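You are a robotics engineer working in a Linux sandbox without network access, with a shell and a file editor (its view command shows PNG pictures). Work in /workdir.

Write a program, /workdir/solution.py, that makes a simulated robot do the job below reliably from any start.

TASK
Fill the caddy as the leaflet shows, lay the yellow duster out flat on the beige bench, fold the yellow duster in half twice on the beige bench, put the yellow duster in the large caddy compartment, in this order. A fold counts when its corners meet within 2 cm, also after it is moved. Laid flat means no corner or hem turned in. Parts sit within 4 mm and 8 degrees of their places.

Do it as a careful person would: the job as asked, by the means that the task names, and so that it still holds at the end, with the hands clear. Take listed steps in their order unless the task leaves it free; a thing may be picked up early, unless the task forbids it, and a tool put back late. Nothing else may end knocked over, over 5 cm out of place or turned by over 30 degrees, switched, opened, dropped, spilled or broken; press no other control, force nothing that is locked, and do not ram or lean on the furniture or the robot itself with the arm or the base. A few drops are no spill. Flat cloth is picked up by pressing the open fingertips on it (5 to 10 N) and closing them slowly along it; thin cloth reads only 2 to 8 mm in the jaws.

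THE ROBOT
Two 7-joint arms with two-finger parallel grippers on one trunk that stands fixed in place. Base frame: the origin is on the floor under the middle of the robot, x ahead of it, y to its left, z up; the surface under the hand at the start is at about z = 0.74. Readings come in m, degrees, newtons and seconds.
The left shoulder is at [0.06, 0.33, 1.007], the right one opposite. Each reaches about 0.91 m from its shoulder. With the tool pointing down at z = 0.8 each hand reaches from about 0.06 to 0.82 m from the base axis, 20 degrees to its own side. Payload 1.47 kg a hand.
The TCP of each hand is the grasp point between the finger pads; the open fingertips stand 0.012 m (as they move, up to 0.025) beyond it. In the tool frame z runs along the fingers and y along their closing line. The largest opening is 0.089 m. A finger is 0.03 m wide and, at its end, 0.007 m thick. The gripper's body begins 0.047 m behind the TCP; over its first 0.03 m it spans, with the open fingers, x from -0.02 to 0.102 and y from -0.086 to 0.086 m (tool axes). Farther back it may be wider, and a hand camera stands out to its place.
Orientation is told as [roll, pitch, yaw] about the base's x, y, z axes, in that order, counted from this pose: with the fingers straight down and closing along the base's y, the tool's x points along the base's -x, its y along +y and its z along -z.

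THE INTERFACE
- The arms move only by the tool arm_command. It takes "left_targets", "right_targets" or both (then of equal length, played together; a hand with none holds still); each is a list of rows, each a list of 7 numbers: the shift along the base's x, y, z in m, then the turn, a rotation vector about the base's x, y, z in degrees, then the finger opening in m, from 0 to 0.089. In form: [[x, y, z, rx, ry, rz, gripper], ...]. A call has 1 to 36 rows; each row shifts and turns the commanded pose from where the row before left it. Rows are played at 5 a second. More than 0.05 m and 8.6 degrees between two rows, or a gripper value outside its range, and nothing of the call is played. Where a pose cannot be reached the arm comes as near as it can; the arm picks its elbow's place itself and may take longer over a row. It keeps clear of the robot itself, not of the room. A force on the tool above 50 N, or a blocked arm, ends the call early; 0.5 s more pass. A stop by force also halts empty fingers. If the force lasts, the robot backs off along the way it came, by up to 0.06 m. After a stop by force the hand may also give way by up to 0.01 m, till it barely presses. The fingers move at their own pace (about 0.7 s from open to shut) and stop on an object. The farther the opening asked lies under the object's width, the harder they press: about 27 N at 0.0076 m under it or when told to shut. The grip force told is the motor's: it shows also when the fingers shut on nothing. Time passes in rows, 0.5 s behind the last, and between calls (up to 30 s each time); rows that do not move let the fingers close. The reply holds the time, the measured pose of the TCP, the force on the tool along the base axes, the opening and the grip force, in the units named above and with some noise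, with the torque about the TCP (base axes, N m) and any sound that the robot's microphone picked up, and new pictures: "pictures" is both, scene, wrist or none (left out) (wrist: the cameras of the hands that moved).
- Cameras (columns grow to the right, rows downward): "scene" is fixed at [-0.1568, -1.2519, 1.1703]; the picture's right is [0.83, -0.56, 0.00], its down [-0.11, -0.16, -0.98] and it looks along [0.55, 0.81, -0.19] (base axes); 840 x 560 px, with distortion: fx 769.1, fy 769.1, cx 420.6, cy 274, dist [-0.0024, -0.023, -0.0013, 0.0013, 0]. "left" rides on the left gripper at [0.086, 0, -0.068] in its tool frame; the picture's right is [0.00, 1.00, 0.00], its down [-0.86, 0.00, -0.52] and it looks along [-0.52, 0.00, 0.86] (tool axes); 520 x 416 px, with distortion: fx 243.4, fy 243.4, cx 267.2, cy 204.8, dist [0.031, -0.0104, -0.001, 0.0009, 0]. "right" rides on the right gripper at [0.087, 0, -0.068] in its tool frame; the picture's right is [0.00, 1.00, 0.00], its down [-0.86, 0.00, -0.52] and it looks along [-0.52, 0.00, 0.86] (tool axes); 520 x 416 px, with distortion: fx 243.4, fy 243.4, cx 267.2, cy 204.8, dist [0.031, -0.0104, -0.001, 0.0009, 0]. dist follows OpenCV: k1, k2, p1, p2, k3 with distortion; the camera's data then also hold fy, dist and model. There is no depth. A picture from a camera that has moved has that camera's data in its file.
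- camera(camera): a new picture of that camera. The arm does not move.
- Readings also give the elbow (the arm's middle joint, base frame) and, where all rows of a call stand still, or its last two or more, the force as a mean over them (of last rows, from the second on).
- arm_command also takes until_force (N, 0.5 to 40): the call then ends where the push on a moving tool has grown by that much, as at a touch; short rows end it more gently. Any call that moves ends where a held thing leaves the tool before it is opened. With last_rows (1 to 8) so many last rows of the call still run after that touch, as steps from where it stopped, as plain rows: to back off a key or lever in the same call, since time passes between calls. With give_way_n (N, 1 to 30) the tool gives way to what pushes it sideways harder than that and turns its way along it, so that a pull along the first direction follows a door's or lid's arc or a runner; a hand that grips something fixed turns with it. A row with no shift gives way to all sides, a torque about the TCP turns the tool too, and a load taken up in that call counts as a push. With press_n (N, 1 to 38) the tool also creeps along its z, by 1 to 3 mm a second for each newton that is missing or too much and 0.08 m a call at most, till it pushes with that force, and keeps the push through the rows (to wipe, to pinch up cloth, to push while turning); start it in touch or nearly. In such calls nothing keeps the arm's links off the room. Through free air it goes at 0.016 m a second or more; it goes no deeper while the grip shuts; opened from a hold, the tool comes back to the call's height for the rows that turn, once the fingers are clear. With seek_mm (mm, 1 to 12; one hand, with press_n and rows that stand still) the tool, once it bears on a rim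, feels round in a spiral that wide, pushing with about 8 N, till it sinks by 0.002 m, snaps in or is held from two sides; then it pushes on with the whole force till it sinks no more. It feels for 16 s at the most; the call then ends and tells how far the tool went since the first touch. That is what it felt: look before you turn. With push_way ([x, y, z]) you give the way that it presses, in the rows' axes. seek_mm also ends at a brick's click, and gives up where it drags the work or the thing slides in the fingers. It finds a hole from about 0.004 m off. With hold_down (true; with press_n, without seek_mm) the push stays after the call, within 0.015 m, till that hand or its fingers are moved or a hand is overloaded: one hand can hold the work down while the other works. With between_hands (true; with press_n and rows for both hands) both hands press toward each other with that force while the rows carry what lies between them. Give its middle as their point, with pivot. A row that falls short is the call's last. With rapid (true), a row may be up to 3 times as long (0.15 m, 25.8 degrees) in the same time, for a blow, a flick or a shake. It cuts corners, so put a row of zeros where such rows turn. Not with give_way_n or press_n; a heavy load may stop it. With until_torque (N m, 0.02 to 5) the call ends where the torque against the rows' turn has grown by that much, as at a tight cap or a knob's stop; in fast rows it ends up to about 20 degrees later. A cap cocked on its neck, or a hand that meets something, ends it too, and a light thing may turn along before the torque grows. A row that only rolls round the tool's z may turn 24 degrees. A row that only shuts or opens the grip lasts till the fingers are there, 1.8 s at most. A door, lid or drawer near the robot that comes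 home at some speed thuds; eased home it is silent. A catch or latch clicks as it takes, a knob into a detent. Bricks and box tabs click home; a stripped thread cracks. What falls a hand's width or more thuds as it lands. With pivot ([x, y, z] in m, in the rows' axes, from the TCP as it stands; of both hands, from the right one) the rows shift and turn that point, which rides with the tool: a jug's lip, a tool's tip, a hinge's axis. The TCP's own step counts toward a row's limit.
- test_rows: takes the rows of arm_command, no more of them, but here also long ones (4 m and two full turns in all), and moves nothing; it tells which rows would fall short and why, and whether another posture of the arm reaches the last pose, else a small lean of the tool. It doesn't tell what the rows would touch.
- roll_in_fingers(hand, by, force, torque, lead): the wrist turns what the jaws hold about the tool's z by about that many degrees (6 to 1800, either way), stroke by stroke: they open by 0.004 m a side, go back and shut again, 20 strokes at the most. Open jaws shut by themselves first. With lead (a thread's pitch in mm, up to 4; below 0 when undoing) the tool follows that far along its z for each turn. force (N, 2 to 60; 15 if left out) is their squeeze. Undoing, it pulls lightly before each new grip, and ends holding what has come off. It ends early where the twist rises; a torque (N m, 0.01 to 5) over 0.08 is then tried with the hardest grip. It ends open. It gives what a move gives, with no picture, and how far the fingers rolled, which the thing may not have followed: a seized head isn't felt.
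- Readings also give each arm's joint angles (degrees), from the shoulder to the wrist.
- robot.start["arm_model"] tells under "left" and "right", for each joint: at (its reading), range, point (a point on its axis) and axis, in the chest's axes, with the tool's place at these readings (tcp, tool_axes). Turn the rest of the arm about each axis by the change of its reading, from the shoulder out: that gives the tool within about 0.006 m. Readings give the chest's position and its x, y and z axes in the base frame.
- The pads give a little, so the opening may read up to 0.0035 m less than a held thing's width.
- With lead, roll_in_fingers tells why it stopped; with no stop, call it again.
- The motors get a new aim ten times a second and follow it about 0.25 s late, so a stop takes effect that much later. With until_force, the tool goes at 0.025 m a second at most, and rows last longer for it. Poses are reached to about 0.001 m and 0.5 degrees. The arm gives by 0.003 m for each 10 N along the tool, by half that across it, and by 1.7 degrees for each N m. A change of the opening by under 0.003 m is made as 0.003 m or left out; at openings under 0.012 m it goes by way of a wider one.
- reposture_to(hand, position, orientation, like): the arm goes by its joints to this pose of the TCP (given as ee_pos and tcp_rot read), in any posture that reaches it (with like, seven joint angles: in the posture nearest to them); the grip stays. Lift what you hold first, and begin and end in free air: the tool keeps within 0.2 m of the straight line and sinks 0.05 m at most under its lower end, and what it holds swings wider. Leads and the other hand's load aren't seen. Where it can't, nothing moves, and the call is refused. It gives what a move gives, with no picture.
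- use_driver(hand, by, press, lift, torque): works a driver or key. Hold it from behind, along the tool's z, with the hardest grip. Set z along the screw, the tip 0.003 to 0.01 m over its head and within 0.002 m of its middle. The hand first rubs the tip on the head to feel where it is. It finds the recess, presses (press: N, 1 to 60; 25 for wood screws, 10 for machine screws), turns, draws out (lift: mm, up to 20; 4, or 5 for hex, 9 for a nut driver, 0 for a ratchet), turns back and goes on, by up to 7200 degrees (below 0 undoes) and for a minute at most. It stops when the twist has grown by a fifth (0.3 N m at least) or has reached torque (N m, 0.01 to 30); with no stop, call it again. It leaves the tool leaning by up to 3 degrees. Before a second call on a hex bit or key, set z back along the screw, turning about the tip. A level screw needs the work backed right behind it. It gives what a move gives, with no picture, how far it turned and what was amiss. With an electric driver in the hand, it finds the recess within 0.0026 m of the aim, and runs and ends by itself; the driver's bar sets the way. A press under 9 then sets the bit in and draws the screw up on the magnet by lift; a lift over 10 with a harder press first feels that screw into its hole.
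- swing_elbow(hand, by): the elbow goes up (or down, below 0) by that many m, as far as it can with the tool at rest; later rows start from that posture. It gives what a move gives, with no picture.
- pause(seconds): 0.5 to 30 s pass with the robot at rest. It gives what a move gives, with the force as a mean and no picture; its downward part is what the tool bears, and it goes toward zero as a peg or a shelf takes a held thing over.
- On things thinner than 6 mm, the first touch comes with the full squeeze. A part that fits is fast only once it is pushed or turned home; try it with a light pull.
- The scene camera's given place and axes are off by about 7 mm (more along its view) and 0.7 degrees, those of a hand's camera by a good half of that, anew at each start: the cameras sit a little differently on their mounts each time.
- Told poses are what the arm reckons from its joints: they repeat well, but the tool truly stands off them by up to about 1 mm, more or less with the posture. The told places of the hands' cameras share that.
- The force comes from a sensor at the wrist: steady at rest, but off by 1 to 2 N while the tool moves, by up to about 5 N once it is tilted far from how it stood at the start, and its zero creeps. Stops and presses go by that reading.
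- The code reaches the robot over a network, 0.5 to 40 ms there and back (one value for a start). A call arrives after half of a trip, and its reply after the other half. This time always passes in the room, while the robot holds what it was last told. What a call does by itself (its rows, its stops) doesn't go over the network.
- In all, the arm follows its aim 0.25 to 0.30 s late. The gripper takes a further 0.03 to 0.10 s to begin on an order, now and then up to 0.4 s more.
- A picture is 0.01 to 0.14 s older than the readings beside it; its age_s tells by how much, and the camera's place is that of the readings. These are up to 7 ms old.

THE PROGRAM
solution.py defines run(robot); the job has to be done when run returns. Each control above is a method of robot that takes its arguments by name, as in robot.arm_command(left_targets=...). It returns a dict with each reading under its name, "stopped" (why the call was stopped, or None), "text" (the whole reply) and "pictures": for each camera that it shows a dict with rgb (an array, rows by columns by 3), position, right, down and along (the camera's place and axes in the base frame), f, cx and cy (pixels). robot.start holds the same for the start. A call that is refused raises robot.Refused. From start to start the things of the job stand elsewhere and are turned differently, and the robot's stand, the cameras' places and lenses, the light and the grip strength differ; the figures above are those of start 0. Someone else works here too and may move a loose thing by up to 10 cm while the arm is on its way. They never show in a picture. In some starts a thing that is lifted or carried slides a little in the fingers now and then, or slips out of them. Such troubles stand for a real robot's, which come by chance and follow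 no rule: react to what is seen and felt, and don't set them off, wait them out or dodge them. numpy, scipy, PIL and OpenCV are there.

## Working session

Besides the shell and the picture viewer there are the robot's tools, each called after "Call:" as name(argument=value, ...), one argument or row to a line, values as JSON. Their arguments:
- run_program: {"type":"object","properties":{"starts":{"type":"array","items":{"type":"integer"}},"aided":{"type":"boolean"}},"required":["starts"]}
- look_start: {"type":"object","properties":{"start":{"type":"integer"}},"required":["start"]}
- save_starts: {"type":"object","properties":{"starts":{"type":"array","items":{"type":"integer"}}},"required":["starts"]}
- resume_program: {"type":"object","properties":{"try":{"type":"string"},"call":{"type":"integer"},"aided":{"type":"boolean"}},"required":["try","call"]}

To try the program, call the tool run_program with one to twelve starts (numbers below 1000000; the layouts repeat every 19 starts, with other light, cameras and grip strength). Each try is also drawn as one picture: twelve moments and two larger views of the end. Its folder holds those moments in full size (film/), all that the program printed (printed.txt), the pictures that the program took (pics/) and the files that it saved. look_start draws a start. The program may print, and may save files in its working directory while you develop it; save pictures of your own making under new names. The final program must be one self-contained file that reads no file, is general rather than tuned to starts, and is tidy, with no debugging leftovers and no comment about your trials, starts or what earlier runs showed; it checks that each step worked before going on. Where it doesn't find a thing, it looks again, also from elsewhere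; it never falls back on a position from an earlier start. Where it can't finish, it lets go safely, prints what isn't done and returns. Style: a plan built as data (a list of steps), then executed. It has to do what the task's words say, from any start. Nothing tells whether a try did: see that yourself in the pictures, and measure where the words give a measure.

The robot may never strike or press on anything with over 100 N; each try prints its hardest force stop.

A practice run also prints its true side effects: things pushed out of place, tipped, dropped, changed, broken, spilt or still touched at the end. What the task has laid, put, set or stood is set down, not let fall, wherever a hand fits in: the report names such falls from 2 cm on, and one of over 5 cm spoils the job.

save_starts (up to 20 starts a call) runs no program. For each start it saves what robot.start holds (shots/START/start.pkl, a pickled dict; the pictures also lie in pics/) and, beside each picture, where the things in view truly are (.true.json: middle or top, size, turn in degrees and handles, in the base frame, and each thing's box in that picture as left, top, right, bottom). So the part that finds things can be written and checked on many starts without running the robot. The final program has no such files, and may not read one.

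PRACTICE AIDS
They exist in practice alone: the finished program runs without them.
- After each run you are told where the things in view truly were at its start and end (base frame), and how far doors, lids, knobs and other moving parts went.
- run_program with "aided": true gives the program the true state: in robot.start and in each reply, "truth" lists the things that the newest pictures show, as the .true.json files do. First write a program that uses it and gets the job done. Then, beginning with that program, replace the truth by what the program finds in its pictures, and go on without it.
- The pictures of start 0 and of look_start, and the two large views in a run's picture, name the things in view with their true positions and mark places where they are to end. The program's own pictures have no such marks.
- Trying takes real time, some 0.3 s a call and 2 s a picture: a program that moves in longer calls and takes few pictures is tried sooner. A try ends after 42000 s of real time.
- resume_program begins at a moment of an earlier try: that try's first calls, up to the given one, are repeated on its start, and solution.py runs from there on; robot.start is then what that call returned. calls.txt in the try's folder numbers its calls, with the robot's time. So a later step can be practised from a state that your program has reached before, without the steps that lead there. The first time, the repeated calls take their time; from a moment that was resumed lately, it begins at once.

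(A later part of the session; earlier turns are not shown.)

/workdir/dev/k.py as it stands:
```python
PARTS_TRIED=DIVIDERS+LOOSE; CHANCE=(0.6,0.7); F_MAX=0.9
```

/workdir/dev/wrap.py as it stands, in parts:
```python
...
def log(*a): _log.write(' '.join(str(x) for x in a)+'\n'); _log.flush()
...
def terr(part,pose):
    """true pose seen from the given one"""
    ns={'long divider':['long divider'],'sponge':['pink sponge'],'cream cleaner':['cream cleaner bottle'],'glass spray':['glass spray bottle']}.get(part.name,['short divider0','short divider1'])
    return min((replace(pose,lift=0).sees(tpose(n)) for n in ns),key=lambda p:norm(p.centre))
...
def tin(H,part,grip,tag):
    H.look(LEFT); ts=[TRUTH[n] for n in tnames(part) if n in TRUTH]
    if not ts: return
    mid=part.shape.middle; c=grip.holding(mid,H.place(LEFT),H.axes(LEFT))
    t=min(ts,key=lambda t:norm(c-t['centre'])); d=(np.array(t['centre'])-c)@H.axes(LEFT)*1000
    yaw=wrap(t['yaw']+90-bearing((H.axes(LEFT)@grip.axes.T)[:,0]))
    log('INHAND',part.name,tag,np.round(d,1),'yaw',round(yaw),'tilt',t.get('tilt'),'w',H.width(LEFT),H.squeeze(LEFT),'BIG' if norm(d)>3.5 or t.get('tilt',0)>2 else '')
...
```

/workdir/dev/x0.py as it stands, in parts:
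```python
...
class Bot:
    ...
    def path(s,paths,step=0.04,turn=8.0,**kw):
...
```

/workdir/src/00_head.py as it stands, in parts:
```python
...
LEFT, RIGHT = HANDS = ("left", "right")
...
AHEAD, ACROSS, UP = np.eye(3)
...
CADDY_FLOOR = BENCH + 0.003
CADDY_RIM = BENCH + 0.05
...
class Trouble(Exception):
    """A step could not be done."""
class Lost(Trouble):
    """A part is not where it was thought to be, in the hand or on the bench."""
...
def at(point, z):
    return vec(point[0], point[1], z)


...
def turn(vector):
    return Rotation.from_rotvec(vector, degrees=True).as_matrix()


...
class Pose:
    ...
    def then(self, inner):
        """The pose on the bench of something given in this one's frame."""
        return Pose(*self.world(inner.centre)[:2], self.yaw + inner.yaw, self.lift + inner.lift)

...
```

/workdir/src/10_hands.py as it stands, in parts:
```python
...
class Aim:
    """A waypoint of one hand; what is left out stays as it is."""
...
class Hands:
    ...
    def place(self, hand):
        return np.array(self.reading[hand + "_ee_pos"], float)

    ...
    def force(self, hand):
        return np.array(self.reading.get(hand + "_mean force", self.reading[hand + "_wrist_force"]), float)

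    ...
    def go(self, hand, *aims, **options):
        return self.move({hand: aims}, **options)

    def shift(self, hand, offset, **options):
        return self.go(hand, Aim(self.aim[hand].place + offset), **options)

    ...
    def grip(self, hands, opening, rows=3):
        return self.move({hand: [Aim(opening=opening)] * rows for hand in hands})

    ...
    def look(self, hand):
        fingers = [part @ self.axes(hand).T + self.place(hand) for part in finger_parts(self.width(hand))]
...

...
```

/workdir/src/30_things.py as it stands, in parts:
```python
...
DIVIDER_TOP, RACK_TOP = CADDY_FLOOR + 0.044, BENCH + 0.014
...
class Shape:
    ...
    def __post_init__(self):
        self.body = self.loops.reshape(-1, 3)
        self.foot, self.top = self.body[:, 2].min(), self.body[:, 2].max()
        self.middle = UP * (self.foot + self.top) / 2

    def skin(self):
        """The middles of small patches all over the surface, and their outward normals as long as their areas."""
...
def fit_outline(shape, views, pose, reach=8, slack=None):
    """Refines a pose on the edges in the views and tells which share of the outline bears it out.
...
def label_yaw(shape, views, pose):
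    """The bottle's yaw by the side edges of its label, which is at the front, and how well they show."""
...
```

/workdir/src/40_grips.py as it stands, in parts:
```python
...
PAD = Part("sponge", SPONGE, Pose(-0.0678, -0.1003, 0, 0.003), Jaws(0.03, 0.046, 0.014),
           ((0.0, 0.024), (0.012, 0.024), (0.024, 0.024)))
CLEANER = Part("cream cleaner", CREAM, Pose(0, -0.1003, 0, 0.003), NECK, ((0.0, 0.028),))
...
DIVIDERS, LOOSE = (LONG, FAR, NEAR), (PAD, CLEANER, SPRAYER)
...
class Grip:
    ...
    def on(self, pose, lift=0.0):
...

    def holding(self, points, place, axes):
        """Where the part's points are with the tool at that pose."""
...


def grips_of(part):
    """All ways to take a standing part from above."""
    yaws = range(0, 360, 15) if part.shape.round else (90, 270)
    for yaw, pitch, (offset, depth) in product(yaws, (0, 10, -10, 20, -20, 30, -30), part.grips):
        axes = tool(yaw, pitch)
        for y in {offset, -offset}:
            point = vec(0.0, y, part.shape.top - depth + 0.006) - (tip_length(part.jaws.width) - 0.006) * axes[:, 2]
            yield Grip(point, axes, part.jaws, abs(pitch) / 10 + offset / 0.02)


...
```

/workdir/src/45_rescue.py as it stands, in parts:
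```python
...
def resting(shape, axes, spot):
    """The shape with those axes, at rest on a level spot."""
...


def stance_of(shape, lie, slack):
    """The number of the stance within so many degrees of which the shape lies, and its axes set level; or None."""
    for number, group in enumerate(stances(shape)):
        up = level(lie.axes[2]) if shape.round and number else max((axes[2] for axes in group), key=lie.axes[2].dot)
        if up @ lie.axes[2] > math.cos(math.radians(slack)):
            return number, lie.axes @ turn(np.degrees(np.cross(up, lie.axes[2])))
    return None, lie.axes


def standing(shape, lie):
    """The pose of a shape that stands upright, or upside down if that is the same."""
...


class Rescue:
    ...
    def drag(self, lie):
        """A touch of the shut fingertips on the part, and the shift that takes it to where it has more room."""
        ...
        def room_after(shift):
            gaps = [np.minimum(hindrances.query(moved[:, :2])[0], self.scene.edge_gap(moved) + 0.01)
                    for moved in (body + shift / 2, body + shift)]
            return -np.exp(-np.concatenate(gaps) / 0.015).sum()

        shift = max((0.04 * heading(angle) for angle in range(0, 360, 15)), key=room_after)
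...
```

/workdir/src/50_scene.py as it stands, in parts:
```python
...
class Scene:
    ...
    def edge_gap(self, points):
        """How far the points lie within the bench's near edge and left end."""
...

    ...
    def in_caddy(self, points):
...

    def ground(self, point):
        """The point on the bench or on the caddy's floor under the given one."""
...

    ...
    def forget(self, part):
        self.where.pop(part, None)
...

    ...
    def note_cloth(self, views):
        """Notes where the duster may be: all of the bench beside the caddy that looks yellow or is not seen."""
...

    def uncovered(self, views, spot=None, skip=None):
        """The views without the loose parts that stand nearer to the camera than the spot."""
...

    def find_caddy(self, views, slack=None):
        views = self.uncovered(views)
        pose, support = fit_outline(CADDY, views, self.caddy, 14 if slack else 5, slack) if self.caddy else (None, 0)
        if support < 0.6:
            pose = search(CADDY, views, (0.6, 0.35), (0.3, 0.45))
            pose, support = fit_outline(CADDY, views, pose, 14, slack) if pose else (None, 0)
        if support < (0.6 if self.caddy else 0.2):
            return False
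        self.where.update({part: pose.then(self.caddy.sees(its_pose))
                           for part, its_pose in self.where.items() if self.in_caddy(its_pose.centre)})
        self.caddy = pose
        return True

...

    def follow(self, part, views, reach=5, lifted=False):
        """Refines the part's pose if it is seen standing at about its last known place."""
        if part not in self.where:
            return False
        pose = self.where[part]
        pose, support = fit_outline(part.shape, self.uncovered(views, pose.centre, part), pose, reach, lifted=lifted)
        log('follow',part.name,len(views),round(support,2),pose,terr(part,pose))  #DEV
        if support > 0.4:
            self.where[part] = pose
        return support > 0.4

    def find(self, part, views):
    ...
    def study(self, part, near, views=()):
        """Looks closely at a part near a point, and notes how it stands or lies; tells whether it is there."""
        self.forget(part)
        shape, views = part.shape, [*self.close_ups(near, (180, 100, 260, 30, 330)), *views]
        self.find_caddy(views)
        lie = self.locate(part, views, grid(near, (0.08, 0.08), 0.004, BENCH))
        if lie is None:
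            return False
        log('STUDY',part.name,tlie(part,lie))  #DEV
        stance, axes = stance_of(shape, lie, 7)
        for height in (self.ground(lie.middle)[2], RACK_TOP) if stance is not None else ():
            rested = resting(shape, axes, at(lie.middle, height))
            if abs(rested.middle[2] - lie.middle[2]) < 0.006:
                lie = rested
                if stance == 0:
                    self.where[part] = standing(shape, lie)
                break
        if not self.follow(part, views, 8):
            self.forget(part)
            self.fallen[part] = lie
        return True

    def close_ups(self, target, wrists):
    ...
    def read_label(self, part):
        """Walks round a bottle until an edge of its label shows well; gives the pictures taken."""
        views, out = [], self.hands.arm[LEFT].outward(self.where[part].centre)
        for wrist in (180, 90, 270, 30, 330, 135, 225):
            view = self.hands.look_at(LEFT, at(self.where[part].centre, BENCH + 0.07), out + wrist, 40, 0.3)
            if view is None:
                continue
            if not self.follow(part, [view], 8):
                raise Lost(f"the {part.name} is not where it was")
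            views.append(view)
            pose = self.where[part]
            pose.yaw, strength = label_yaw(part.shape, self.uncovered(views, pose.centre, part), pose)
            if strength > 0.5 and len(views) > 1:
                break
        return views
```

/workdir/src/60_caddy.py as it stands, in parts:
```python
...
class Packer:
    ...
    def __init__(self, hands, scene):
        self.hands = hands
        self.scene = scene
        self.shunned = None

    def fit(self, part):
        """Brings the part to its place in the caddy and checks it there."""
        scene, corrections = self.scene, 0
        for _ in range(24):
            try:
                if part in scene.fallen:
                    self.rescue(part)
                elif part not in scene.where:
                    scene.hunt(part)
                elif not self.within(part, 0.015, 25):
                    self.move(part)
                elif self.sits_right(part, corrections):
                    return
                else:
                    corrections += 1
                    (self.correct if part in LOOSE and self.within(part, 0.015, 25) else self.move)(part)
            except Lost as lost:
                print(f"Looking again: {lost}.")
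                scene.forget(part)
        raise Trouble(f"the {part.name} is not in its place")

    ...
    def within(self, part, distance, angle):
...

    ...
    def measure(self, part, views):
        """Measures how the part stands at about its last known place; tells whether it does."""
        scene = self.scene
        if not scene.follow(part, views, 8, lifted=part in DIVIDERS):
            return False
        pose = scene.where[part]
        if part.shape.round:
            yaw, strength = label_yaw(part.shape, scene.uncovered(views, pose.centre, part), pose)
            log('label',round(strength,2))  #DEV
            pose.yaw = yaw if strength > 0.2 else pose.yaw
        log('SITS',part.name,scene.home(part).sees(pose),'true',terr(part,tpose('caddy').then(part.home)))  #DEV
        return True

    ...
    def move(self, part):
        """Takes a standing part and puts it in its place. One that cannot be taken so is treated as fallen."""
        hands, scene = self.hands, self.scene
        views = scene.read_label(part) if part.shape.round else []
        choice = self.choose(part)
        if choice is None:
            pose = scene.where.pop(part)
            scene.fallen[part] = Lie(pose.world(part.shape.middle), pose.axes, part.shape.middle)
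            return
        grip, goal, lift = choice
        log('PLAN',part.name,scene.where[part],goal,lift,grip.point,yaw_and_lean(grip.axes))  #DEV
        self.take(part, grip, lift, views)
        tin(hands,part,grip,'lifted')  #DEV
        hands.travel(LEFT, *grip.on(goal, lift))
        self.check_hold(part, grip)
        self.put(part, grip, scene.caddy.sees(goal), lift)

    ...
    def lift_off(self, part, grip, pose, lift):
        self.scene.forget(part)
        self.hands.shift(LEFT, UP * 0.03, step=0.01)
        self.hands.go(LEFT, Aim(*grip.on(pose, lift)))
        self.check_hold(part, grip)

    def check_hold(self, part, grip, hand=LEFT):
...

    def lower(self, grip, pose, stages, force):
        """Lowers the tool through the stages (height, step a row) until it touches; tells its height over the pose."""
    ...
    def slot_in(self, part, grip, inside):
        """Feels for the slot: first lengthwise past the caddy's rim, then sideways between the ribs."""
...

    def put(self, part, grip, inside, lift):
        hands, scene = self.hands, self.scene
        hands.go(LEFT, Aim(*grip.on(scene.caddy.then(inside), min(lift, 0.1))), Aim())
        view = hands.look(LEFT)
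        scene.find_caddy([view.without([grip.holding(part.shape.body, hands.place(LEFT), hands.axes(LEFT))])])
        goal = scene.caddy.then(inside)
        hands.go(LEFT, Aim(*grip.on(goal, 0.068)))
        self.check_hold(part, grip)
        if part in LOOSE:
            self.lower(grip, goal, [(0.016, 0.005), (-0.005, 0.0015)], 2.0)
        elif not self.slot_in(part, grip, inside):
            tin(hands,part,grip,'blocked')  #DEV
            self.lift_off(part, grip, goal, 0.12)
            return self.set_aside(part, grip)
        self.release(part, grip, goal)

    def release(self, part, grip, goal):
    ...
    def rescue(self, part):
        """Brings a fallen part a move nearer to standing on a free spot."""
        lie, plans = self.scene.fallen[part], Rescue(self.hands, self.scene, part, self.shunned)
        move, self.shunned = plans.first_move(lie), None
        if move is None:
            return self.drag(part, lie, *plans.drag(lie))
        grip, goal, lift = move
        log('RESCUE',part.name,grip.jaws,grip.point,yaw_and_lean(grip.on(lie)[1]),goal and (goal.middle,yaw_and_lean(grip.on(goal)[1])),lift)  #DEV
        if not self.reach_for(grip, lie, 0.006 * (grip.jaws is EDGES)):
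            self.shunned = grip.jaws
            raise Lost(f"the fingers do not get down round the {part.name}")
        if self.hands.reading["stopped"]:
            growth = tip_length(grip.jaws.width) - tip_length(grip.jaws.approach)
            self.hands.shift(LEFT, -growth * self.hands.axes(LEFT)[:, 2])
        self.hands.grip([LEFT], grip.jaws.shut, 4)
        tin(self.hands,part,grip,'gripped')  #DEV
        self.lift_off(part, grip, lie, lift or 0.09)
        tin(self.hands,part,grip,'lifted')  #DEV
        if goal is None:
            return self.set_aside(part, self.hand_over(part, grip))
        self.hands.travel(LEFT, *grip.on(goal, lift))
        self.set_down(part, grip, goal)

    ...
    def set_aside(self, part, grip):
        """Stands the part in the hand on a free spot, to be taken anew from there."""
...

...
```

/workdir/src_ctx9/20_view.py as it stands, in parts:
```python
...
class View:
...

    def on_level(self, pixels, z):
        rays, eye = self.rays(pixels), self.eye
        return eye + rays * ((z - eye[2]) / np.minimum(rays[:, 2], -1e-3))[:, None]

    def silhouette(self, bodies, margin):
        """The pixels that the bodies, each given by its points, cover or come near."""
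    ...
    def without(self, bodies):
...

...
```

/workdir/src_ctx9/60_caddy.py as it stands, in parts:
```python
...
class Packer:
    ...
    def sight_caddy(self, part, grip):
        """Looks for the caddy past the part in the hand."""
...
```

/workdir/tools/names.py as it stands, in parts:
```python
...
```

```bash
cd /workdir && python - <<'E'
def sub(p,*pairs):
    s=open(p).read()
    for a,b in pairs:
        assert s.count(a)==1,(p,a,s.count(a)); s=s.replace(a,b)
    open(p,'w').write(s)
open('tools/sub.py','w').write('''def sub(p,*pairs):
    p='/workdir/src/'+p if '/' not in p else p
    s=open(p).read()
    for a,b in pairs:
        assert s.count(a)==1,(p,a,s.count(a)); s=s.replace(a,b)
    open(p,'w').write(s)
''')
sub('src/20_view.py',('''    def on_level(self, pixels, z):
        rays, eye = self.rays(pixels), self.eye
        return eye + rays * ((z - eye[2]) / np.minimum(rays[:, 2], -1e-3))[:, None]

''',''))
sub('src/30_things.py',('''        self.middle = UP * (self.foot + self.top) / 2
''','''        self.middle = UP * (self.foot + self.top) / 2
        self.least_support = 0.3 if self.round else 0.65
'''))
sub('src/40_grips.py',('((0.0, 0.024), (0.012, 0.024), (0.024, 0.024)))','((0.0, 0.024), (0.012, 0.024), (0.024, 0.024), (0.0, 0.011)))'),
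('abs(pitch) / 10 + offset / 0.02)','abs(pitch) / 10 + offset / 0.02 + 5 * (depth < 0.015))'))
sub('src/45_rescue.py',('''            gaps = [np.minimum(hindrances.query(moved[:, :2])[0], self.scene.edge_gap(moved) + 0.01)
                    for moved in (body + shift / 2, body + shift)]
            return -np.exp(-np.concatenate(gaps) / 0.015).sum()
''','''            moved = np.concatenate([body + shift * share for share in (0.25, 0.5, 0.75, 1)])
            gaps = np.minimum(hindrances.query(moved[:, :2])[0], self.scene.edge_gap(moved) + 0.01)
            through_wall = (self.scene.in_caddy(moved) != np.tile(self.scene.in_caddy(body), 4))
            return -np.exp(-gaps / 0.015).sum() - 10 * (through_wall & (moved[:, 2] < CADDY_RIM)).sum()
'''))
sub('src/50_scene.py',('''    def follow(self, part, views, reach=5, lifted=False):
        """Refines the part's pose if it is seen standing at about its last known place."""
        if part not in self.where:
            return False
        pose = self.where[part]
        pose, support = fit_outline(part.shape, self.uncovered(views, pose.centre, part), pose, reach, lifted=lifted)
        log('follow',part.name,len(views),round(support,2),pose,terr(part,pose))  #DEV
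        if support > 0.4:
            self.where[part] = pose
        return support > 0.4
''','''    def confirm(self, part, views, guesses, reach):
        """Notes the part's refined pose if it is seen standing at about one of the guesses."""
        fits = [fit_outline(part.shape, self.uncovered(views, pose.centre, part), pose, reach) for pose in guesses]
        pose, support = max(fits, key=lambda fit: fit[1])
        log('follow',part.name,len(views),round(support,2),pose,terr(part,pose))  #DEV
        if support > part.shape.least_support:
            self.where[part] = pose
        return support > part.shape.least_support

    def follow(self, part, views, reach=5):
        """Refines the part's pose if it is seen standing at about its last known place."""
        return self.confirm(part, views, [self.where[part]], reach)
'''),
('''        stance, axes = stance_of(shape, lie, 7)
        for height in (self.ground(lie.middle)[2], RACK_TOP) if stance is not None else ():
            rested = resting(shape, axes, at(lie.middle, height))
            if abs(rested.middle[2] - lie.middle[2]) < 0.006:
                lie = rested
                if stance == 0:
                    self.where[part] = standing(shape, lie)
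                break
        if not self.follow(part, views, 8):
            self.forget(part)
            self.fallen[part] = lie
        return True
''','''        heights = (self.ground(lie.middle)[2], RACK_TOP, *[CADDY_FLOOR] * (part in DIVIDERS))
        guesses = [replace(standing(shape, lie), lift=height - shape.foot) for height in heights]
        if stance_of(shape, lie, 7 if shape.round else 20)[0] == 0 and self.confirm(part, views, guesses, 8):
            return True
        stance, axes = stance_of(shape, lie, 7)
        rests = [resting(shape, axes, at(lie.middle, height)) for height in heights if stance is not None]
        self.fallen[part] = next((rest for rest in rests if abs(rest.middle[2] - lie.middle[2]) < 0.006), lie)
        return True
'''),
('''        if support < (0.6 if self.caddy else 0.2):
''','''        log('caddy',len(views),round(support,2))  #DEV
        if support < (0.6 if self.caddy else 0.2):
'''),
('''            if view is None:
                continue
            if not self.follow(part, [view], 8):
                raise Lost(f"the {part.name} is not where it was")
            views.append(view)
            pose = self.where[part]
            pose.yaw, strength = label_yaw(part.shape, self.uncovered(views, pose.centre, part), pose)
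            if strength > 0.5 and len(views) > 1:
                break
        return views
''','''            if view and self.follow(part, [view], 8):
                views.append(view)
                self.follow(part, views)
                pose = self.where[part]
                pose.yaw, strength = label_yaw(part.shape, self.uncovered(views, pose.centre, part), pose)
                if strength > 0.5 and len(views) > 1:
                    break
        if len(views) < 2:
            raise Lost(f"the {part.name} is not where it was")
        return views
'''),
('''        self.find_caddy(views)
        self.note_cloth(views)
        moved =''','''        if not self.find_caddy(views):
            raise Trouble("the caddy does not stand where it can be seen")
        self.note_cloth(views)
        moved ='''))
sub('src/60_caddy.py',
('''                    (self.correct if part in LOOSE and self.within(part, 0.015, 25) else self.move)(part)
''','''                    (self.correct if part in LOOSE and corrections % 4 else self.move)(part)
'''),
('views, 8, lifted=part in DIVIDERS)','views, 8)'),
('''        self.scene.forget(part)
        self.hands.shift(LEFT, UP * 0.03, step=0.01)
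        self.hands.go(LEFT, Aim(*grip.on(pose, lift)))
        self.check_hold(part, grip)
''','''        """Lifts the part, unless it is so heavy that it must be taking something else along."""
        hands, start = self.hands, self.hands.aim[LEFT].place
        self.scene.forget(part)
        unloaded = hands.force(LEFT)[2]
        hands.shift(LEFT, UP * 0.03, step=0.01)
        log('LOAD',part.name,round(unloaded-hands.force(LEFT)[2],1),hands.force(LEFT)[2])  #DEV
        if hands.force(LEFT)[2] < -(5.5 if part.shape.round else 2.0):
            hands.go(LEFT, Aim(start), step=0.005)
            hands.grip([LEFT], grip.jaws.approach)
            raise Lost(f"the {part.name} is stuck")
        hands.go(LEFT, Aim(*grip.on(pose, lift)))
        self.check_hold(part, grip)
'''),
('''    def put(self, part, grip, inside, lift):
        hands, scene = self.hands, self.scene
        hands.go(LEFT, Aim(*grip.on(scene.caddy.then(inside), min(lift, 0.1))), Aim())
        view = hands.look(LEFT)
        scene.find_caddy([view.without([grip.holding(part.shape.body, hands.place(LEFT), hands.axes(LEFT))])])
        goal = scene.caddy.then(inside)
        hands.go(LEFT, Aim(*grip.on(goal, 0.068)))
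        self.check_hold(part, grip)
        if part in LOOSE:
            self.lower(grip, goal, [(0.016, 0.005), (-0.005, 0.0015)], 2.0)
        elif not self.slot_in(part, grip, inside):
            tin(hands,part,grip,'blocked')  #DEV
            self.lift_off(part, grip, goal, 0.12)
            return self.set_aside(part, grip)
        self.release(part, grip, goal)
''','''    def sight_caddy(self, part, grip, inside, lift):
        """Finds the caddy anew from above the part's place, with the part in the hand."""
        hands = self.hands
        hands.go(LEFT, Aim(*grip.on(self.scene.caddy.then(inside), lift)), Aim())
        held = grip.holding(part.shape.body, hands.place(LEFT), hands.axes(LEFT))
        return self.scene.find_caddy([hands.look(LEFT).without([held])])

    def sink(self, part, grip, inside):
        """Lowers the part into its place; tells whether it got down there."""
        goal = self.scene.caddy.then(inside)
        self.hands.go(LEFT, Aim(*grip.on(goal, 0.09)), Aim(*grip.on(goal, 0.068)))
        self.check_hold(part, grip)
        if part in DIVIDERS:
            return self.slot_in(part, grip, inside)
        return self.lower(grip, goal, [(0.016, 0.005), (-0.005, 0.0015)], 2.0) < 0.035

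    def put(self, part, grip, inside, lift):
        seen = any(self.sight_caddy(part, grip, inside, height) for height in (min(lift, 0.1), 0.15))
        if seen and self.sink(part, grip, inside):
            self.release(part, grip, self.scene.caddy.then(inside))
        else:
            tin(self.hands,part,grip,'blocked')  #DEV
            self.lift_off(part, grip, self.scene.caddy.then(inside), 0.12)
            self.set_aside(part, grip)
'''),
('''        if choice is None:
            raise Trouble(f"the {part.name} cannot be reached")
        (grip, goal, _), start''','''        if choice is None:
            return
        (grip, goal, _), start'''),
('''            self.hands.shift(LEFT, -growth * self.hands.axes(LEFT)[:, 2])
        self.hands.grip([LEFT], grip.jaws.shut, 4)
        tin(self.hands,part,grip,'gripped')  #DEV
''','''            self.hands.shift(LEFT, (0.001 - growth) * self.hands.axes(LEFT)[:, 2])
        self.hands.grip([LEFT], grip.jaws.shut, 4)
        tin(self.hands,part,grip,'gripped')  #DEV
        stance, upright = stance_of(part.shape, lie, 25)
        if stance == 0 and part in DIVIDERS:
            lie = replace(lie, middle=lie.middle + UP * 0.002, axes=upright)
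            self.hands.go(LEFT, Aim(*grip.on(lie)), step=0.003, spin=3.0)
'''),
('''        if move is None:
            return self.drag(part, lie, *plans.drag(lie))
''','''        if move is None:
            self.drags += 1
            if self.drags > 6:
                raise Trouble(f"the {part.name} lies where it cannot be taken")
            return self.drag(part, lie, *plans.drag(lie))
'''),
('''        self.shunned = None

''','''        self.shunned, self.drags = None, 0

'''))
sub('src/45_rescue.py',('''            if up @ lie''' if False else '''        if up @ lie.axes[2] > math.cos(math.radians(slack)):
            return number, lie.axes @ turn(np.degrees(np.cross(up, lie.axes[2])))''','''        if up @ lie.axes[2] > math.cos(math.radians(slack)):
            return number, lie.axes @ turn(np.degrees(np.cross(up, lie.axes[2])))'''))
E
grep -hE "lift_off" runs/066_*/log.txt | grep -E "w0.00[23]" | sed -E 's/.*F\[ *([^]]*)\].*/\1/' | awk '{print $3}' | sort -n | uniq -c | head -20 | tr '\n' ';'; echo; grep -hE "lift_off" runs/066_*/log.txt | grep -vE "w0.00[23]|w0.0 " | sed -E 's/.*F\[ *([^]]*)\].*w(0.[0-9]*).*/\1 \2/' | awk '{print $3,$4}' | sort -n | head -5| tr '\n' ';'
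```

```text
      1 -4.7;      1 -3.6;      1 -1.1;      1 -1.;      1 -0.9;      2 -0.7;      3 -0.6;      5 -0.5;      3 -0.4;      7 -0.3;      9 -0.2;      7 -0.1;      5 0.;      8 0.1;      9 0.2;      4 0.3;      1 0.4;      2 0.5;      2 0.6;      1 0.7;
-2.4 0.0257;-2.4 0.0257;-2.4 0.0267;-2.4 0.0267;-2.4 0.0267;
```

```bash
cd /workdir && python - <<'E'
import sys; sys.path.insert(0,'tools')
from sub import sub
sub('60_caddy.py',('''        unloaded = hands.force(LEFT)[2]
''','''        unloaded = min(hands.force(LEFT)[2], 0.0)
'''),('''        if hands.force(LEFT)[2] < -(5.5 if part.shape.round else 2.0):
''','''        if unloaded - hands.force(LEFT)[2] > (5.0 if part.shape.round else 2.0):
'''))
E
python tools/names.py; tools/b.sh "dev/d.py dev/k.py"; cat > tools/r.sh <<'E'
#!/bin/bash
# r.sh RUN : one line of events per start
for f in /workdir/runs/$1_*/log.txt; do echo "== $(basename $(dirname $f))"; grep -E "^(DROP|FITTED|FAILED|RESCUE|DRAG|ASIDE|PRINT|PLAN|Traceback|STEP)" $f | sed -E 's/^DROP (\w+).* ([01]\.[0-9]+) (\[.*)/\nDROP \1 \2 \3/; s/^RESCUE.*width=([0-9.]*).*/R\1/; s/^PLAN.*/P/; s/^DRAG.*/DRAG/; s/^ASIDE.*/A/; s/^FITTED (\w+).* ([0-9]+)$/\1@\2/; s/^PRINT Looking again: the .* (is not in the hand|is not where|is stuck|does not stand).*/{\1}/; s/^PRINT Looking again: the fingers.*/{not down}/; s/^STEP.*//' | tr '\n' ' ' | sed 's/ DROP/\n DROP/g; s/, /,/g' | cut -c1-${2:-260}; echo; done
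E
chmod +x tools/r.sh
```

```text
unused ['rays']
lines 2306 long []
```

Call:
run_program(
  starts=[150,151,152,153,155,156,157,158,159,160],
  aided=true,
)

```text
start 150: the program ran to its end; ended at 528 s after 389 calls; force stops 0; side effects: none; picture: runs/067_start150/film.png
truly, at the start (base frame, m): caddy middle [0.513, 0.381, 0.765], turned -91.0 degrees; long divider middle [0.344, 0.36, 0.765], turned -90.0 degrees; short divider middle [0.379, 0.426, 0.765], turned -90.0 degrees; short divider middle [0.379, 0.294, 0.765], turned -90.0 degrees; glass spray bottle middle [0.29, 0.2, 0.816], turned 93.0 degrees; cream cleaner bottle middle [0.281, 0.456, 0.811], turned 11.0 degrees; pink sponge middle [0.293, 0.306, 0.77], turned -90.0 degrees; yellow duster middle [0.421, -0.046, 0.754], its own corners [[0.487, 0.004, 0.741], [0.531, -0.066, 0.748], [0.316, -0.07, 0.741], [0.348, 0.083, 0.741]], 41% lying open; beige bench top [0.53, -0.33, 0.74], turned -90.0 degrees; large caddy compartment top [0.514, 0.435, 0.743], turned -91.0 degrees; leaflet middle [0.736, 0.365, 0.873], turned -90.0 degrees
truly, at the end (base frame, m): caddy middle [0.513, 0.382, 0.765], turned -91.0 degrees; long divider middle [0.513, 0.336, 0.766], turned 179.0 degrees; short divider middle [0.478, 0.282, 0.766], turned 89.0 degrees; short divider middle [0.546, 0.281, 0.766], turned -91.0 degrees; glass spray bottle middle [0.579, 0.281, 0.82], turned -91.0 degrees; cream cleaner bottle middle [0.512, 0.282, 0.815], turned -92.0 degrees; pink sponge middle [0.444, 0.282, 0.774], turned -90.0 degrees; yellow duster middle [0.421, -0.046, 0.754], its own corners [[0.487, 0.004, 0.741], [0.531, -0.066, 0.748], [0.316, -0.07, 0.741], [0.348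, 0.083, 0.741]], 41% lying open; beige bench top [0.53, -0.33, 0.74], turned -90.0 degrees; large caddy compartment top [0.514, 0.436, 0.743], turned -91.0 degrees; leaflet middle [0.736, 0.365, 0.873], turned -90.0 degrees

start 151: the program ran to its end; ended at 660 s after 463 calls; force stops 0; side effects: none; picture: runs/067_start151/film.png
truly, at the start (base frame, m): caddy middle [0.66, 0.4, 0.765], turned -88.0 degrees; long divider middle [0.494, 0.36, 0.765], turned -90.0 degrees; short divider middle [0.529, 0.426, 0.765], turned -90.0 degrees; short divider middle [0.529, 0.294, 0.765], turned -90.0 degrees; glass spray bottle middle [0.42, 0.34, 0.816], turned -147.0 degrees; cream cleaner bottle middle [0.502, 0.583, 0.811], turned 12.0 degrees; pink sponge middle [0.426, 0.461, 0.77], turned 109.0 degrees; yellow duster middle [0.647, -0.094, 0.753], its own corners [[0.719, -0.029, 0.741], [0.767, -0.117, 0.741], [0.55, -0.074, 0.741], [0.622, 0.025, 0.743]], 37% lying open; beige bench top [0.68, -0.33, 0.74], turned -90.0 degrees; large caddy compartment top [0.658, 0.454, 0.743], turned -88.0 degrees
truly, at the end (base frame, m): caddy middle [0.66, 0.4, 0.765], turned -88.0 degrees; long divider middle [0.662, 0.353, 0.766], turned -178.0 degrees; short divider middle [0.63, 0.297, 0.766], turned 92.0 degrees; short divider middle [0.698, 0.3, 0.766], turned -88.0 degrees; glass spray bottle middle [0.731, 0.303, 0.82], turned -88.0 degrees; cream cleaner bottle middle [0.663, 0.299, 0.815], turned -88.0 degrees; pink sponge middle [0.595, 0.298, 0.774], turned -87.0 degrees; yellow duster middle [0.647, -0.094, 0.753], its own corners [[0.719, -0.029, 0.741], [0.767, -0.117, 0.741], [0.55, -0.074, 0.741], [0.622, 0.025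, 0.743]], 37% lying open; beige bench top [0.68, -0.33, 0.74], turned -90.0 degrees; large caddy compartment top [0.658, 0.454, 0.743], turned -88.0 degrees

start 152: the program ran to its end; ended at 1073 s after 690 calls; force stops 0; side effects: none; picture: runs/067_start152/film.png
truly, at the start (base frame, m): caddy middle [0.663, 0.256, 0.765], turned -90.0 degrees; long divider middle [0.494, 0.26, 0.765], turned -90.0 degrees; short divider middle [0.529, 0.326, 0.765], turned -90.0 degrees; short divider middle [0.529, 0.194, 0.765], turned -90.0 degrees; glass spray bottle middle [0.418, 0.305, 0.816], turned 104.0 degrees; cream cleaner bottle middle [0.545, 0.462, 0.811], turned -123.0 degrees; pink sponge middle [0.414, 0.115, 0.77], turned 27.0 degrees; yellow duster middle [0.604, -0.171, 0.756], its own corners [[0.657, -0.09, 0.742], [0.719, -0.166, 0.741], [0.494, -0.203, 0.741], [0.604, -0.07, 0.745]], 33% lying open; beige bench top [0.68, -0.43, 0.74], turned -90.0 degrees; large caddy compartment top [0.663, 0.31, 0.743], turned -90.0 degrees
truly, at the end (base frame, m): caddy middle [0.664, 0.257, 0.765], turned -90.0 degrees; long divider middle [0.664, 0.211, 0.766], turned 0.0 degrees; short divider middle [0.631, 0.156, 0.766], turned -90.0 degrees; short divider middle [0.698, 0.156, 0.766], turned -90.0 degrees; glass spray bottle middle [0.732, 0.157, 0.82], turned -90.0 degrees; cream cleaner bottle middle [0.665, 0.156, 0.815], turned -94.0 degrees; pink sponge middle [0.597, 0.155, 0.774], turned -90.0 degrees; yellow duster middle [0.604, -0.171, 0.756], its own corners [[0.657, -0.09, 0.742], [0.719, -0.166, 0.741], [0.494, -0.203, 0.741], [0.604, -0.07, 0.745]], 33% lying open; beige bench top [0.68, -0.43,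 0.74], turned -90.0 degrees; large caddy compartment top [0.664, 0.311, 0.743], turned -90.0 degrees
Looking again: the far short divider is not in the hand.
Looking again: the far short divider is not in the hand.

start 153: the program ran to its end; ended at 398 s after 215 calls; force stops 0; side effects: none; picture: runs/067_start153/film.png
truly, at the start (base frame, m): caddy middle [0.52, 0.41, 0.765], turned -90.0 degrees; long divider middle [0.344, 0.41, 0.765], turned -90.0 degrees; short divider middle [0.379, 0.476, 0.765], turned -90.0 degrees; short divider middle [0.379, 0.344, 0.765], turned -90.0 degrees; glass spray bottle middle [0.267, 0.348, 0.816], turned -33.0 degrees; cream cleaner bottle middle [0.356, 0.6, 0.811], turned -24.0 degrees; pink sponge middle [0.293, 0.475, 0.77], turned -78.0 degrees; yellow duster middle [0.482, -0.068, 0.754], its own corners [[0.515, 0.018, 0.741], [0.594, -0.031, 0.745], [0.425, -0.221, 0.741], [0.361, 0.003, 0.741]], 40% lying open; beige bench top [0.53, -0.28, 0.74], turned -90.0 degrees; large caddy compartment top [0.52, 0.464, 0.743], turned -90.0 degrees; leaflet middle [0.734, 0.41, 0.873], turned -90.0 degrees
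truly, at the end (base frame, m): caddy middle [0.537, 0.407, 0.765], turned -90.0 degrees; long divider middle [0.411, 0.362, 0.741], turned -90.0 degrees; short divider middle [0.379, 0.476, 0.765], turned -90.0 degrees; short divider middle [0.379, 0.344, 0.765], turned -90.0 degrees; glass spray bottle middle [0.267, 0.348, 0.816], turned -33.0 degrees; cream cleaner bottle middle [0.356, 0.6, 0.811], turned -24.0 degrees; pink sponge middle [0.293, 0.475, 0.77], turned -78.0 degrees; yellow duster middle [0.482, -0.068, 0.754], its own corners [[0.515, 0.018, 0.741], [0.594, -0.031, 0.745], [0.425, -0.221, 0.741], [0.361, 0.003, 0.741]], 40% lying open; beige bench top [0.53, -0.28, 0.74], turned -90.0 degrees; leaflet middle [0.736, 0.41, 0.873], turned -90.0 degrees

start 155: the program ran to its end; ended at 993 s after 633 calls; force stops 1, the hardest at 50 N; side effects: none; picture: runs/067_start155/film.png
truly, at the start (base frame, m): caddy middle [0.561, 0.49, 0.765], turned -89.0 degrees; long divider middle [0.394, 0.46, 0.765], turned -90.0 degrees; short divider middle [0.429, 0.526, 0.765], turned -90.0 degrees; short divider middle [0.429, 0.394, 0.765], turned -90.0 degrees; glass spray bottle middle [0.333, 0.311, 0.816], turned -95.0 degrees; cream cleaner bottle middle [0.339, 0.668, 0.811], turned 144.0 degrees; pink sponge middle [0.331, 0.466, 0.77], turned -115.0 degrees; yellow duster middle [0.487, 0.067, 0.755], its own corners [[0.545, 0.135, 0.741], [0.602, 0.048, 0.741], [0.378, 0.067, 0.741], [0.434, 0.191, 0.741]], 37% lying open; beige bench top [0.58, -0.23, 0.74], turned -90.0 degrees; large caddy compartment top [0.56, 0.544, 0.743], turned -89.0 degrees
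truly, at the end (base frame, m): caddy middle [0.604, 0.494, 0.765], turned -90.0 degrees; long divider middle [0.605, 0.448, 0.766], turned 180.0 degrees; short divider middle [0.429, 0.526, 0.765], turned -90.0 degrees; short divider middle [0.61, 0.393, 0.745], turned -90.0 degrees; glass spray bottle middle [0.333, 0.311, 0.816], turned -95.0 degrees; cream cleaner bottle middle [0.339, 0.668, 0.811], turned 144.0 degrees; pink sponge middle [0.331, 0.466, 0.77], turned -115.0 degrees; yellow duster middle [0.487, 0.067, 0.755], its own corners [[0.545, 0.135, 0.741], [0.602, 0.048, 0.741], [0.378, 0.067, 0.741], [0.434, 0.191, 0.741]], 37% lying open; beige bench top [0.58, -0.23, 0.74], turned -90.0 degrees; large caddy compartment top [0.604, 0.548, 0.743], turned -90.0 degrees
Looking again: the far short divider is not in the hand.
Looking again: the far short divider is not in the hand.
Looking again: the far short divider is not in the hand.
Looking again: the far short divider is not in the hand.
Looking again: the far short divider is not in the hand.
Looking again: the far short divider is not in the hand.
Looking again: the far short divider is not in the hand.
Looking again: the far short divider is not in the hand.
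Looking again: the far short divider is not in the hand.
Looking again: the far short divider is not in the hand.
Looking again: the far short divider is not in the hand.
Looking again: the far short divider is not in the hand.

start 156: the program ran to its end; ended at 1003 s after 583 calls; force stops 1, the hardest at 50 N; side effects: none; picture: runs/067_start156/film.png
truly, at the start (base frame, m): caddy middle [0.615, 0.353, 0.765], turned -89.0 degrees; long divider middle [0.444, 0.36, 0.765], turned -90.0 degrees; short divider middle [0.479, 0.426, 0.765], turned -90.0 degrees; short divider middle [0.479, 0.294, 0.765], turned -90.0 degrees; glass spray bottle middle [0.37, 0.515, 0.816], turned 87.0 degrees; cream cleaner bottle middle [0.391, 0.382, 0.811], turned -74.0 degrees; pink sponge middle [0.375, 0.137, 0.77], turned 70.0 degrees; yellow duster middle [0.549, -0.036, 0.756], its own corners [[0.595, 0.041, 0.746], [0.668, -0.039, 0.741], [0.437, -0.073, 0.742], [0.49, 0.057, 0.741]], 34% lying open; beige bench top [0.63, -0.33, 0.74], turned -90.0 degrees; large caddy compartment top [0.614, 0.407, 0.743], turned -89.0 degrees; leaflet middle [0.834, 0.36, 0.873], turned -90.0 degrees
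truly, at the end (base frame, m): caddy middle [0.654, 0.401, 0.765], turned -90.0 degrees; long divider middle [0.696, 0.452, 0.745], turned -67.0 degrees; short divider middle [0.479, 0.426, 0.765], turned -90.0 degrees; short divider middle [0.479, 0.294, 0.765], turned -90.0 degrees; glass spray bottle middle [0.37, 0.515, 0.816], turned 87.0 degrees; cream cleaner bottle middle [0.391, 0.382, 0.811], turned -74.0 degrees; pink sponge middle [0.375, 0.137, 0.77], turned 70.0 degrees; yellow duster middle [0.549, -0.036, 0.756], its own corners [[0.595, 0.041, 0.746], [0.668, -0.039, 0.741], [0.437, -0.073, 0.742], [0.49, 0.057, 0.741]], 34% lying open; beige bench top [0.63, -0.33, 0.74], turned -90.0 degrees; large caddy compartment top [0.654, 0.455, 0.743], turned -90.0 degrees
Looking again: the long divider is not in the hand.
Looking again: the long divider is not in the hand.
Looking again: the long divider is not in the hand.
Looking again: the long divider is not in the hand.
Looking again: the long divider is not in the hand.
Looking again: the long divider is not in the hand.
Looking again: the long divider is not in the hand.
Looking again: the long divider is not in the hand.
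Looking again: the long divider is not in the hand.
Looking again: the long divider is not in the hand.
Looking again: the long divider is not in the hand.

start 157: the program ran to its end; ended at 2330 s after 1533 calls; force stops 0; side effects: none; picture: runs/067_start157/film.png
truly, at the start (base frame, m): caddy middle [0.709, 0.44, 0.765], turned -89.0 degrees; long divider middle [0.544, 0.41, 0.765], turned -90.0 degrees; short divider middle [0.579, 0.476, 0.765], turned -90.0 degrees; short divider middle [0.579, 0.344, 0.765], turned -90.0 degrees; glass spray bottle middle [0.477, 0.217, 0.816], turned 55.0 degrees; cream cleaner bottle middle [0.463, 0.535, 0.811], turned -171.0 degrees; pink sponge middle [0.485, 0.324, 0.77], turned -73.0 degrees; yellow duster middle [0.657, -0.019, 0.756], its own corners [[0.739, 0.042, 0.741], [0.768, -0.059, 0.741], [0.52, -0.045, 0.741], [0.643, 0.101, 0.741]], 40% lying open; beige bench top [0.73, -0.28, 0.74], turned -90.0 degrees; large caddy compartment top [0.708, 0.494, 0.743], turned -89.0 degrees
truly, at the end (base frame, m): caddy middle [0.709, 0.434, 0.765], turned -90.0 degrees; long divider middle [0.709, 0.388, 0.766], turned -180.0 degrees; short divider middle [0.675, 0.333, 0.766], turned -90.0 degrees; short divider middle [0.743, 0.334, 0.766], turned -90.0 degrees; glass spray bottle middle [0.776, 0.333, 0.82], turned -93.0 degrees; cream cleaner bottle middle [0.708, 0.334, 0.815], turned -88.0 degrees; pink sponge middle [0.64, 0.334, 0.774], turned -90.0 degrees; yellow duster middle [0.657, -0.019, 0.756], its own corners [[0.739, 0.042, 0.741], [0.768, -0.059, 0.741], [0.52, -0.045, 0.741], [0.643, 0.101, 0.741]], 40% lying open; beige bench top [0.73, -0.28, 0.74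], turned -90.0 degrees; large caddy compartment top [0.709, 0.488, 0.743], turned -90.0 degrees

start 158: the program ran to its end; ended at 472 s after 261 calls; force stops 0; side effects: none; picture: runs/067_start158/film.png
truly, at the start (base frame, m): caddy middle [0.516, 0.277, 0.765], turned -91.0 degrees; long divider middle [0.344, 0.31, 0.765], turned -90.0 degrees; short divider middle [0.379, 0.376, 0.765], turned -90.0 degrees; short divider middle [0.379, 0.244, 0.765], turned -90.0 degrees; glass spray bottle middle [0.266, 0.065, 0.816], turned 151.0 degrees; cream cleaner bottle middle [0.266, 0.286, 0.811], turned 172.0 degrees; pink sponge middle [0.302, 0.515, 0.77], turned 37.0 degrees; yellow duster middle [0.484, -0.109, 0.755], its own corners [[0.541, -0.049, 0.743], [0.599, -0.139, 0.741], [0.389, -0.112, 0.741], [0.429, 0.029, 0.741]], 41% lying open; beige bench top [0.53, -0.38, 0.74], turned -90.0 degrees; large caddy compartment top [0.516, 0.331, 0.743], turned -91.0 degrees; leaflet middle [0.734, 0.31, 0.873], turned -90.0 degrees
truly, at the end (base frame, m): caddy middle [0.514, 0.275, 0.765], turned -91.0 degrees; long divider middle [0.513, 0.23, 0.766], turned 179.0 degrees; short divider middle [0.379, 0.376, 0.765], turned -90.0 degrees; short divider middle [0.521, 0.17, 0.745], turned -176.0 degrees; glass spray bottle middle [0.266, 0.065, 0.816], turned 151.0 degrees; cream cleaner bottle middle [0.266, 0.286, 0.811], turned 172.0 degrees; pink sponge middle [0.302, 0.515, 0.77], turned 37.0 degrees; yellow duster middle [0.484, -0.109, 0.755], its own corners [[0.541, -0.049, 0.743], [0.599, -0.139, 0.741], [0.389, -0.112, 0.741], [0.429, 0.029, 0.741]], 41% lying open; beige bench top [0.53, -0.38, 0.74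], turned -90.0 degrees; large caddy compartment top [0.515, 0.329, 0.743], turned -91.0 degrees; leaflet middle [0.734, 0.31, 0.873], turned -90.0 degrees

start 159: the program ran to its end; ended at 468 s after 260 calls; force stops 0; side effects: none; picture: runs/067_start159/film.png
truly, at the start (base frame, m): caddy middle [0.65, 0.412, 0.765], turned -89.0 degrees; long divider middle [0.494, 0.36, 0.765], turned -90.0 degrees; short divider middle [0.529, 0.426, 0.765], turned -90.0 degrees; short divider middle [0.529, 0.294, 0.765], turned -90.0 degrees; glass spray bottle middle [0.388, 0.131, 0.816], turned 117.0 degrees; cream cleaner bottle middle [0.429, 0.312, 0.811], turned -50.0 degrees; pink sponge middle [0.425, 0.469, 0.77], turned -73.0 degrees; yellow duster middle [0.572, -0.124, 0.754], its own corners [[0.629, -0.033, 0.742], [0.684, -0.114, 0.741], [0.456, -0.186, 0.741], [0.489, -0.023, 0.741]], 42% lying open; beige bench top [0.68, -0.33, 0.74], turned -90.0 degrees; large caddy compartment top [0.649, 0.466, 0.743], turned -89.0 degrees
truly, at the end (base frame, m): caddy middle [0.654, 0.413, 0.765], turned -88.0 degrees; long divider middle [0.655, 0.367, 0.766], turned 2.0 degrees; short divider middle [0.529, 0.426, 0.765], turned -90.0 degrees; short divider middle [0.683, 0.316, 0.745], turned 18.0 degrees; glass spray bottle middle [0.388, 0.131, 0.816], turned 117.0 degrees; cream cleaner bottle middle [0.429, 0.312, 0.811], turned -50.0 degrees; pink sponge middle [0.425, 0.469, 0.77], turned -73.0 degrees; yellow duster middle [0.572, -0.124, 0.754], its own corners [[0.629, -0.033, 0.742], [0.684, -0.114, 0.741], [0.456, -0.186, 0.741], [0.489, -0.023, 0.741]], 42% lying open; beige bench top [0.68, -0.33,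 0.74], turned -90.0 degrees; large caddy compartment top [0.653, 0.467, 0.743], turned -88.0 degrees

start 160: the program ran to its end; ended at 490 s after 278 calls; force stops 0; side effects: none; picture: runs/067_start160/film.png
truly, at the start (base frame, m): caddy middle [0.72, 0.41, 0.765], turned -90.0 degrees; long divider middle [0.544, 0.41, 0.765], turned -90.0 degrees; short divider middle [0.579, 0.476, 0.765], turned -90.0 degrees; short divider middle [0.579, 0.344, 0.765], turned -90.0 degrees; glass spray bottle middle [0.494, 0.251, 0.816], turned 73.0 degrees; cream cleaner bottle middle [0.464, 0.323, 0.811], turned 174.0 degrees; pink sponge middle [0.468, 0.408, 0.77], turned -100.0 degrees; yellow duster middle [0.698, 0.001, 0.756], its own corners [[0.752, 0.066, 0.741], [0.795, -0.027, 0.741], [0.556, -0.037, 0.741], [0.717, 0.089, 0.741]], 32% lying open; beige bench top [0.73, -0.28, 0.74], turned -90.0 degrees; large caddy compartment top [0.72, 0.464, 0.743], turned -90.0 degrees
truly, at the end (base frame, m): caddy middle [0.7, 0.409, 0.765], turned -94.0 degrees; long divider middle [0.698, 0.364, 0.766], turned 176.0 degrees; short divider middle [0.687, 0.312, 0.745], turned 86.0 degrees; short divider middle [0.728, 0.306, 0.766], turned 86.0 degrees; glass spray bottle middle [0.494, 0.251, 0.816], turned 73.0 degrees; cream cleaner bottle middle [0.464, 0.323, 0.811], turned 174.0 degrees; pink sponge middle [0.468, 0.408, 0.77], turned -100.0 degrees; yellow duster middle [0.698, 0.001, 0.756], its own corners [[0.752, 0.066, 0.741], [0.795, -0.027, 0.741], [0.556, -0.037, 0.741], [0.717, 0.089, 0.741]], 32% lying open; beige bench top [0.73, -0.28, 0.74], turned -90.0 degrees; large caddy compartment top [0.704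, 0.463, 0.743], turned -94.0 degrees
```

```bash
cd /workdir && tools/r.sh 067
```

```text
== 067_start150
P long@76 P far@124 P near@172 
 DROP sponge 0.71 [([-68,-101,34],-90.0,0)] sponge@262 
 DROP cream 0.77 [([0,-100,75],-87.0,0)] P cream@444 P glass@525 

== 067_start151

 DROP long 0.05 [([-167,-33,25],-90.0,0)] P long@154 
 DROP far 0.89 [([-129,31,25],-90.0,1),([35,-101,26],-88.0,0)] far@239 
 DROP near 0.66 [([-33,-101,26],92.0,0),([35,-101,26],-88.0,0)] near@327 
 DROP sponge 0.87 [([-68,-99,34],-87.0,0)] sponge@416 
 DROP cream 0.84 [([0,-101,75],-88.0,0)] P cream@597 P glass@656 

== 067_start152
P long@78 
 DROP far 0.22 [([-135,71,25],-90.0,1),([-131,-62,25],-90.0,10)] R0.003 {is not in the hand} R0.003 {is not in the hand} P far@338 
 DROP near 0.69 [([-34,-100,26],-90.0,0),([34,-99,26],-90.0,0)] near@426 
 DROP sponge 0.42 [([-145,-167,15],20.0,90)] R0.06 R0.06 R0.03 P sponge@722 P cream@774 
 DROP glass 0.73 [([67,-100,80],-89.0,0)] R0.049 R0.049 P glass@1070 

== 067_start153

 DROP long 0.36 [([-117,-17,18],-90.0,37)] DRAG DRAG DRAG DRAG DRAG DRAG FAILED long divider Trouble('the long divider lies where it cannot be taken')  

== 067_start155

 DROP long 0.67 [([0,-46,26],-179.0,0)] long@124 
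 DROP far 0.54 [([-131,39,25],-90.0,1),([0,-101,5],-88.0,90)] R0.044 {is not in the hand} R0.044 {is not in the hand} R0.044 {is not in the hand} R0.044 {is not in the hand} R0.044 {is not in the hand} R0.044 {is not in the hand} R0.044 {is not in the hand} R0

== 067_start156

 DROP long 0.87 [([0,-45,29],1.0,2)] R0.003 R0.044 {is not in the hand} R0.044 {is not in the hand} R0.044 {is not in the hand} R0.044 {is not in the hand} R0.044 {is not in the hand} R0.044 {is not in the hand} R0.044 {is not in the hand} R0.044 {is not in th

== 067_start157

 DROP long 0.47 [([-24,-49,37],-169.0,92)] R0.044 A P A P A P A P A P A P A P A P A P A P A P A P long@1439 P far@1487 
 DROP near 0.4 [([-80,12,52],-104.0,90),([35,-99,26],-89.0,0)] R0.003 P A P P A P near@1956 
 DROP sponge 0.72 [([-64,-95,34],-89.0,0)] sponge@2079 P cream@2134 
 DROP glass 0.61 [([79,-72,58],-108.0,62)] R0.028 P glass@2326 

== 067_start158
P long@80 
 DROP far 0.35 [([-136,99,25],-90.0,1),([3,-94,5],-176.0,90)] DRAG DRAG DRAG DRAG DRAG DRAG FAILED far short divider Trouble('the far short divider lies where it cannot be taken')  

== 067_start159
P long@91 
 DROP far 0.49 [([-120,16,25],-90.0,1),([29,-86,5],18.0,90)] DRAG DRAG DRAG DRAG DRAG DRAG FAILED far short divider Trouble('the far short divider lies where it cannot be taken')  

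== 067_start160
P long@75 P far@124 
 DROP near 0.63 [([4,-96,5],90.0,90),([34,-102,26],90.0,0)] DRAG DRAG DRAG DRAG DRAG DRAG FAILED near short divider Trouble('the near short divider lies where it cannot be taken')  
```

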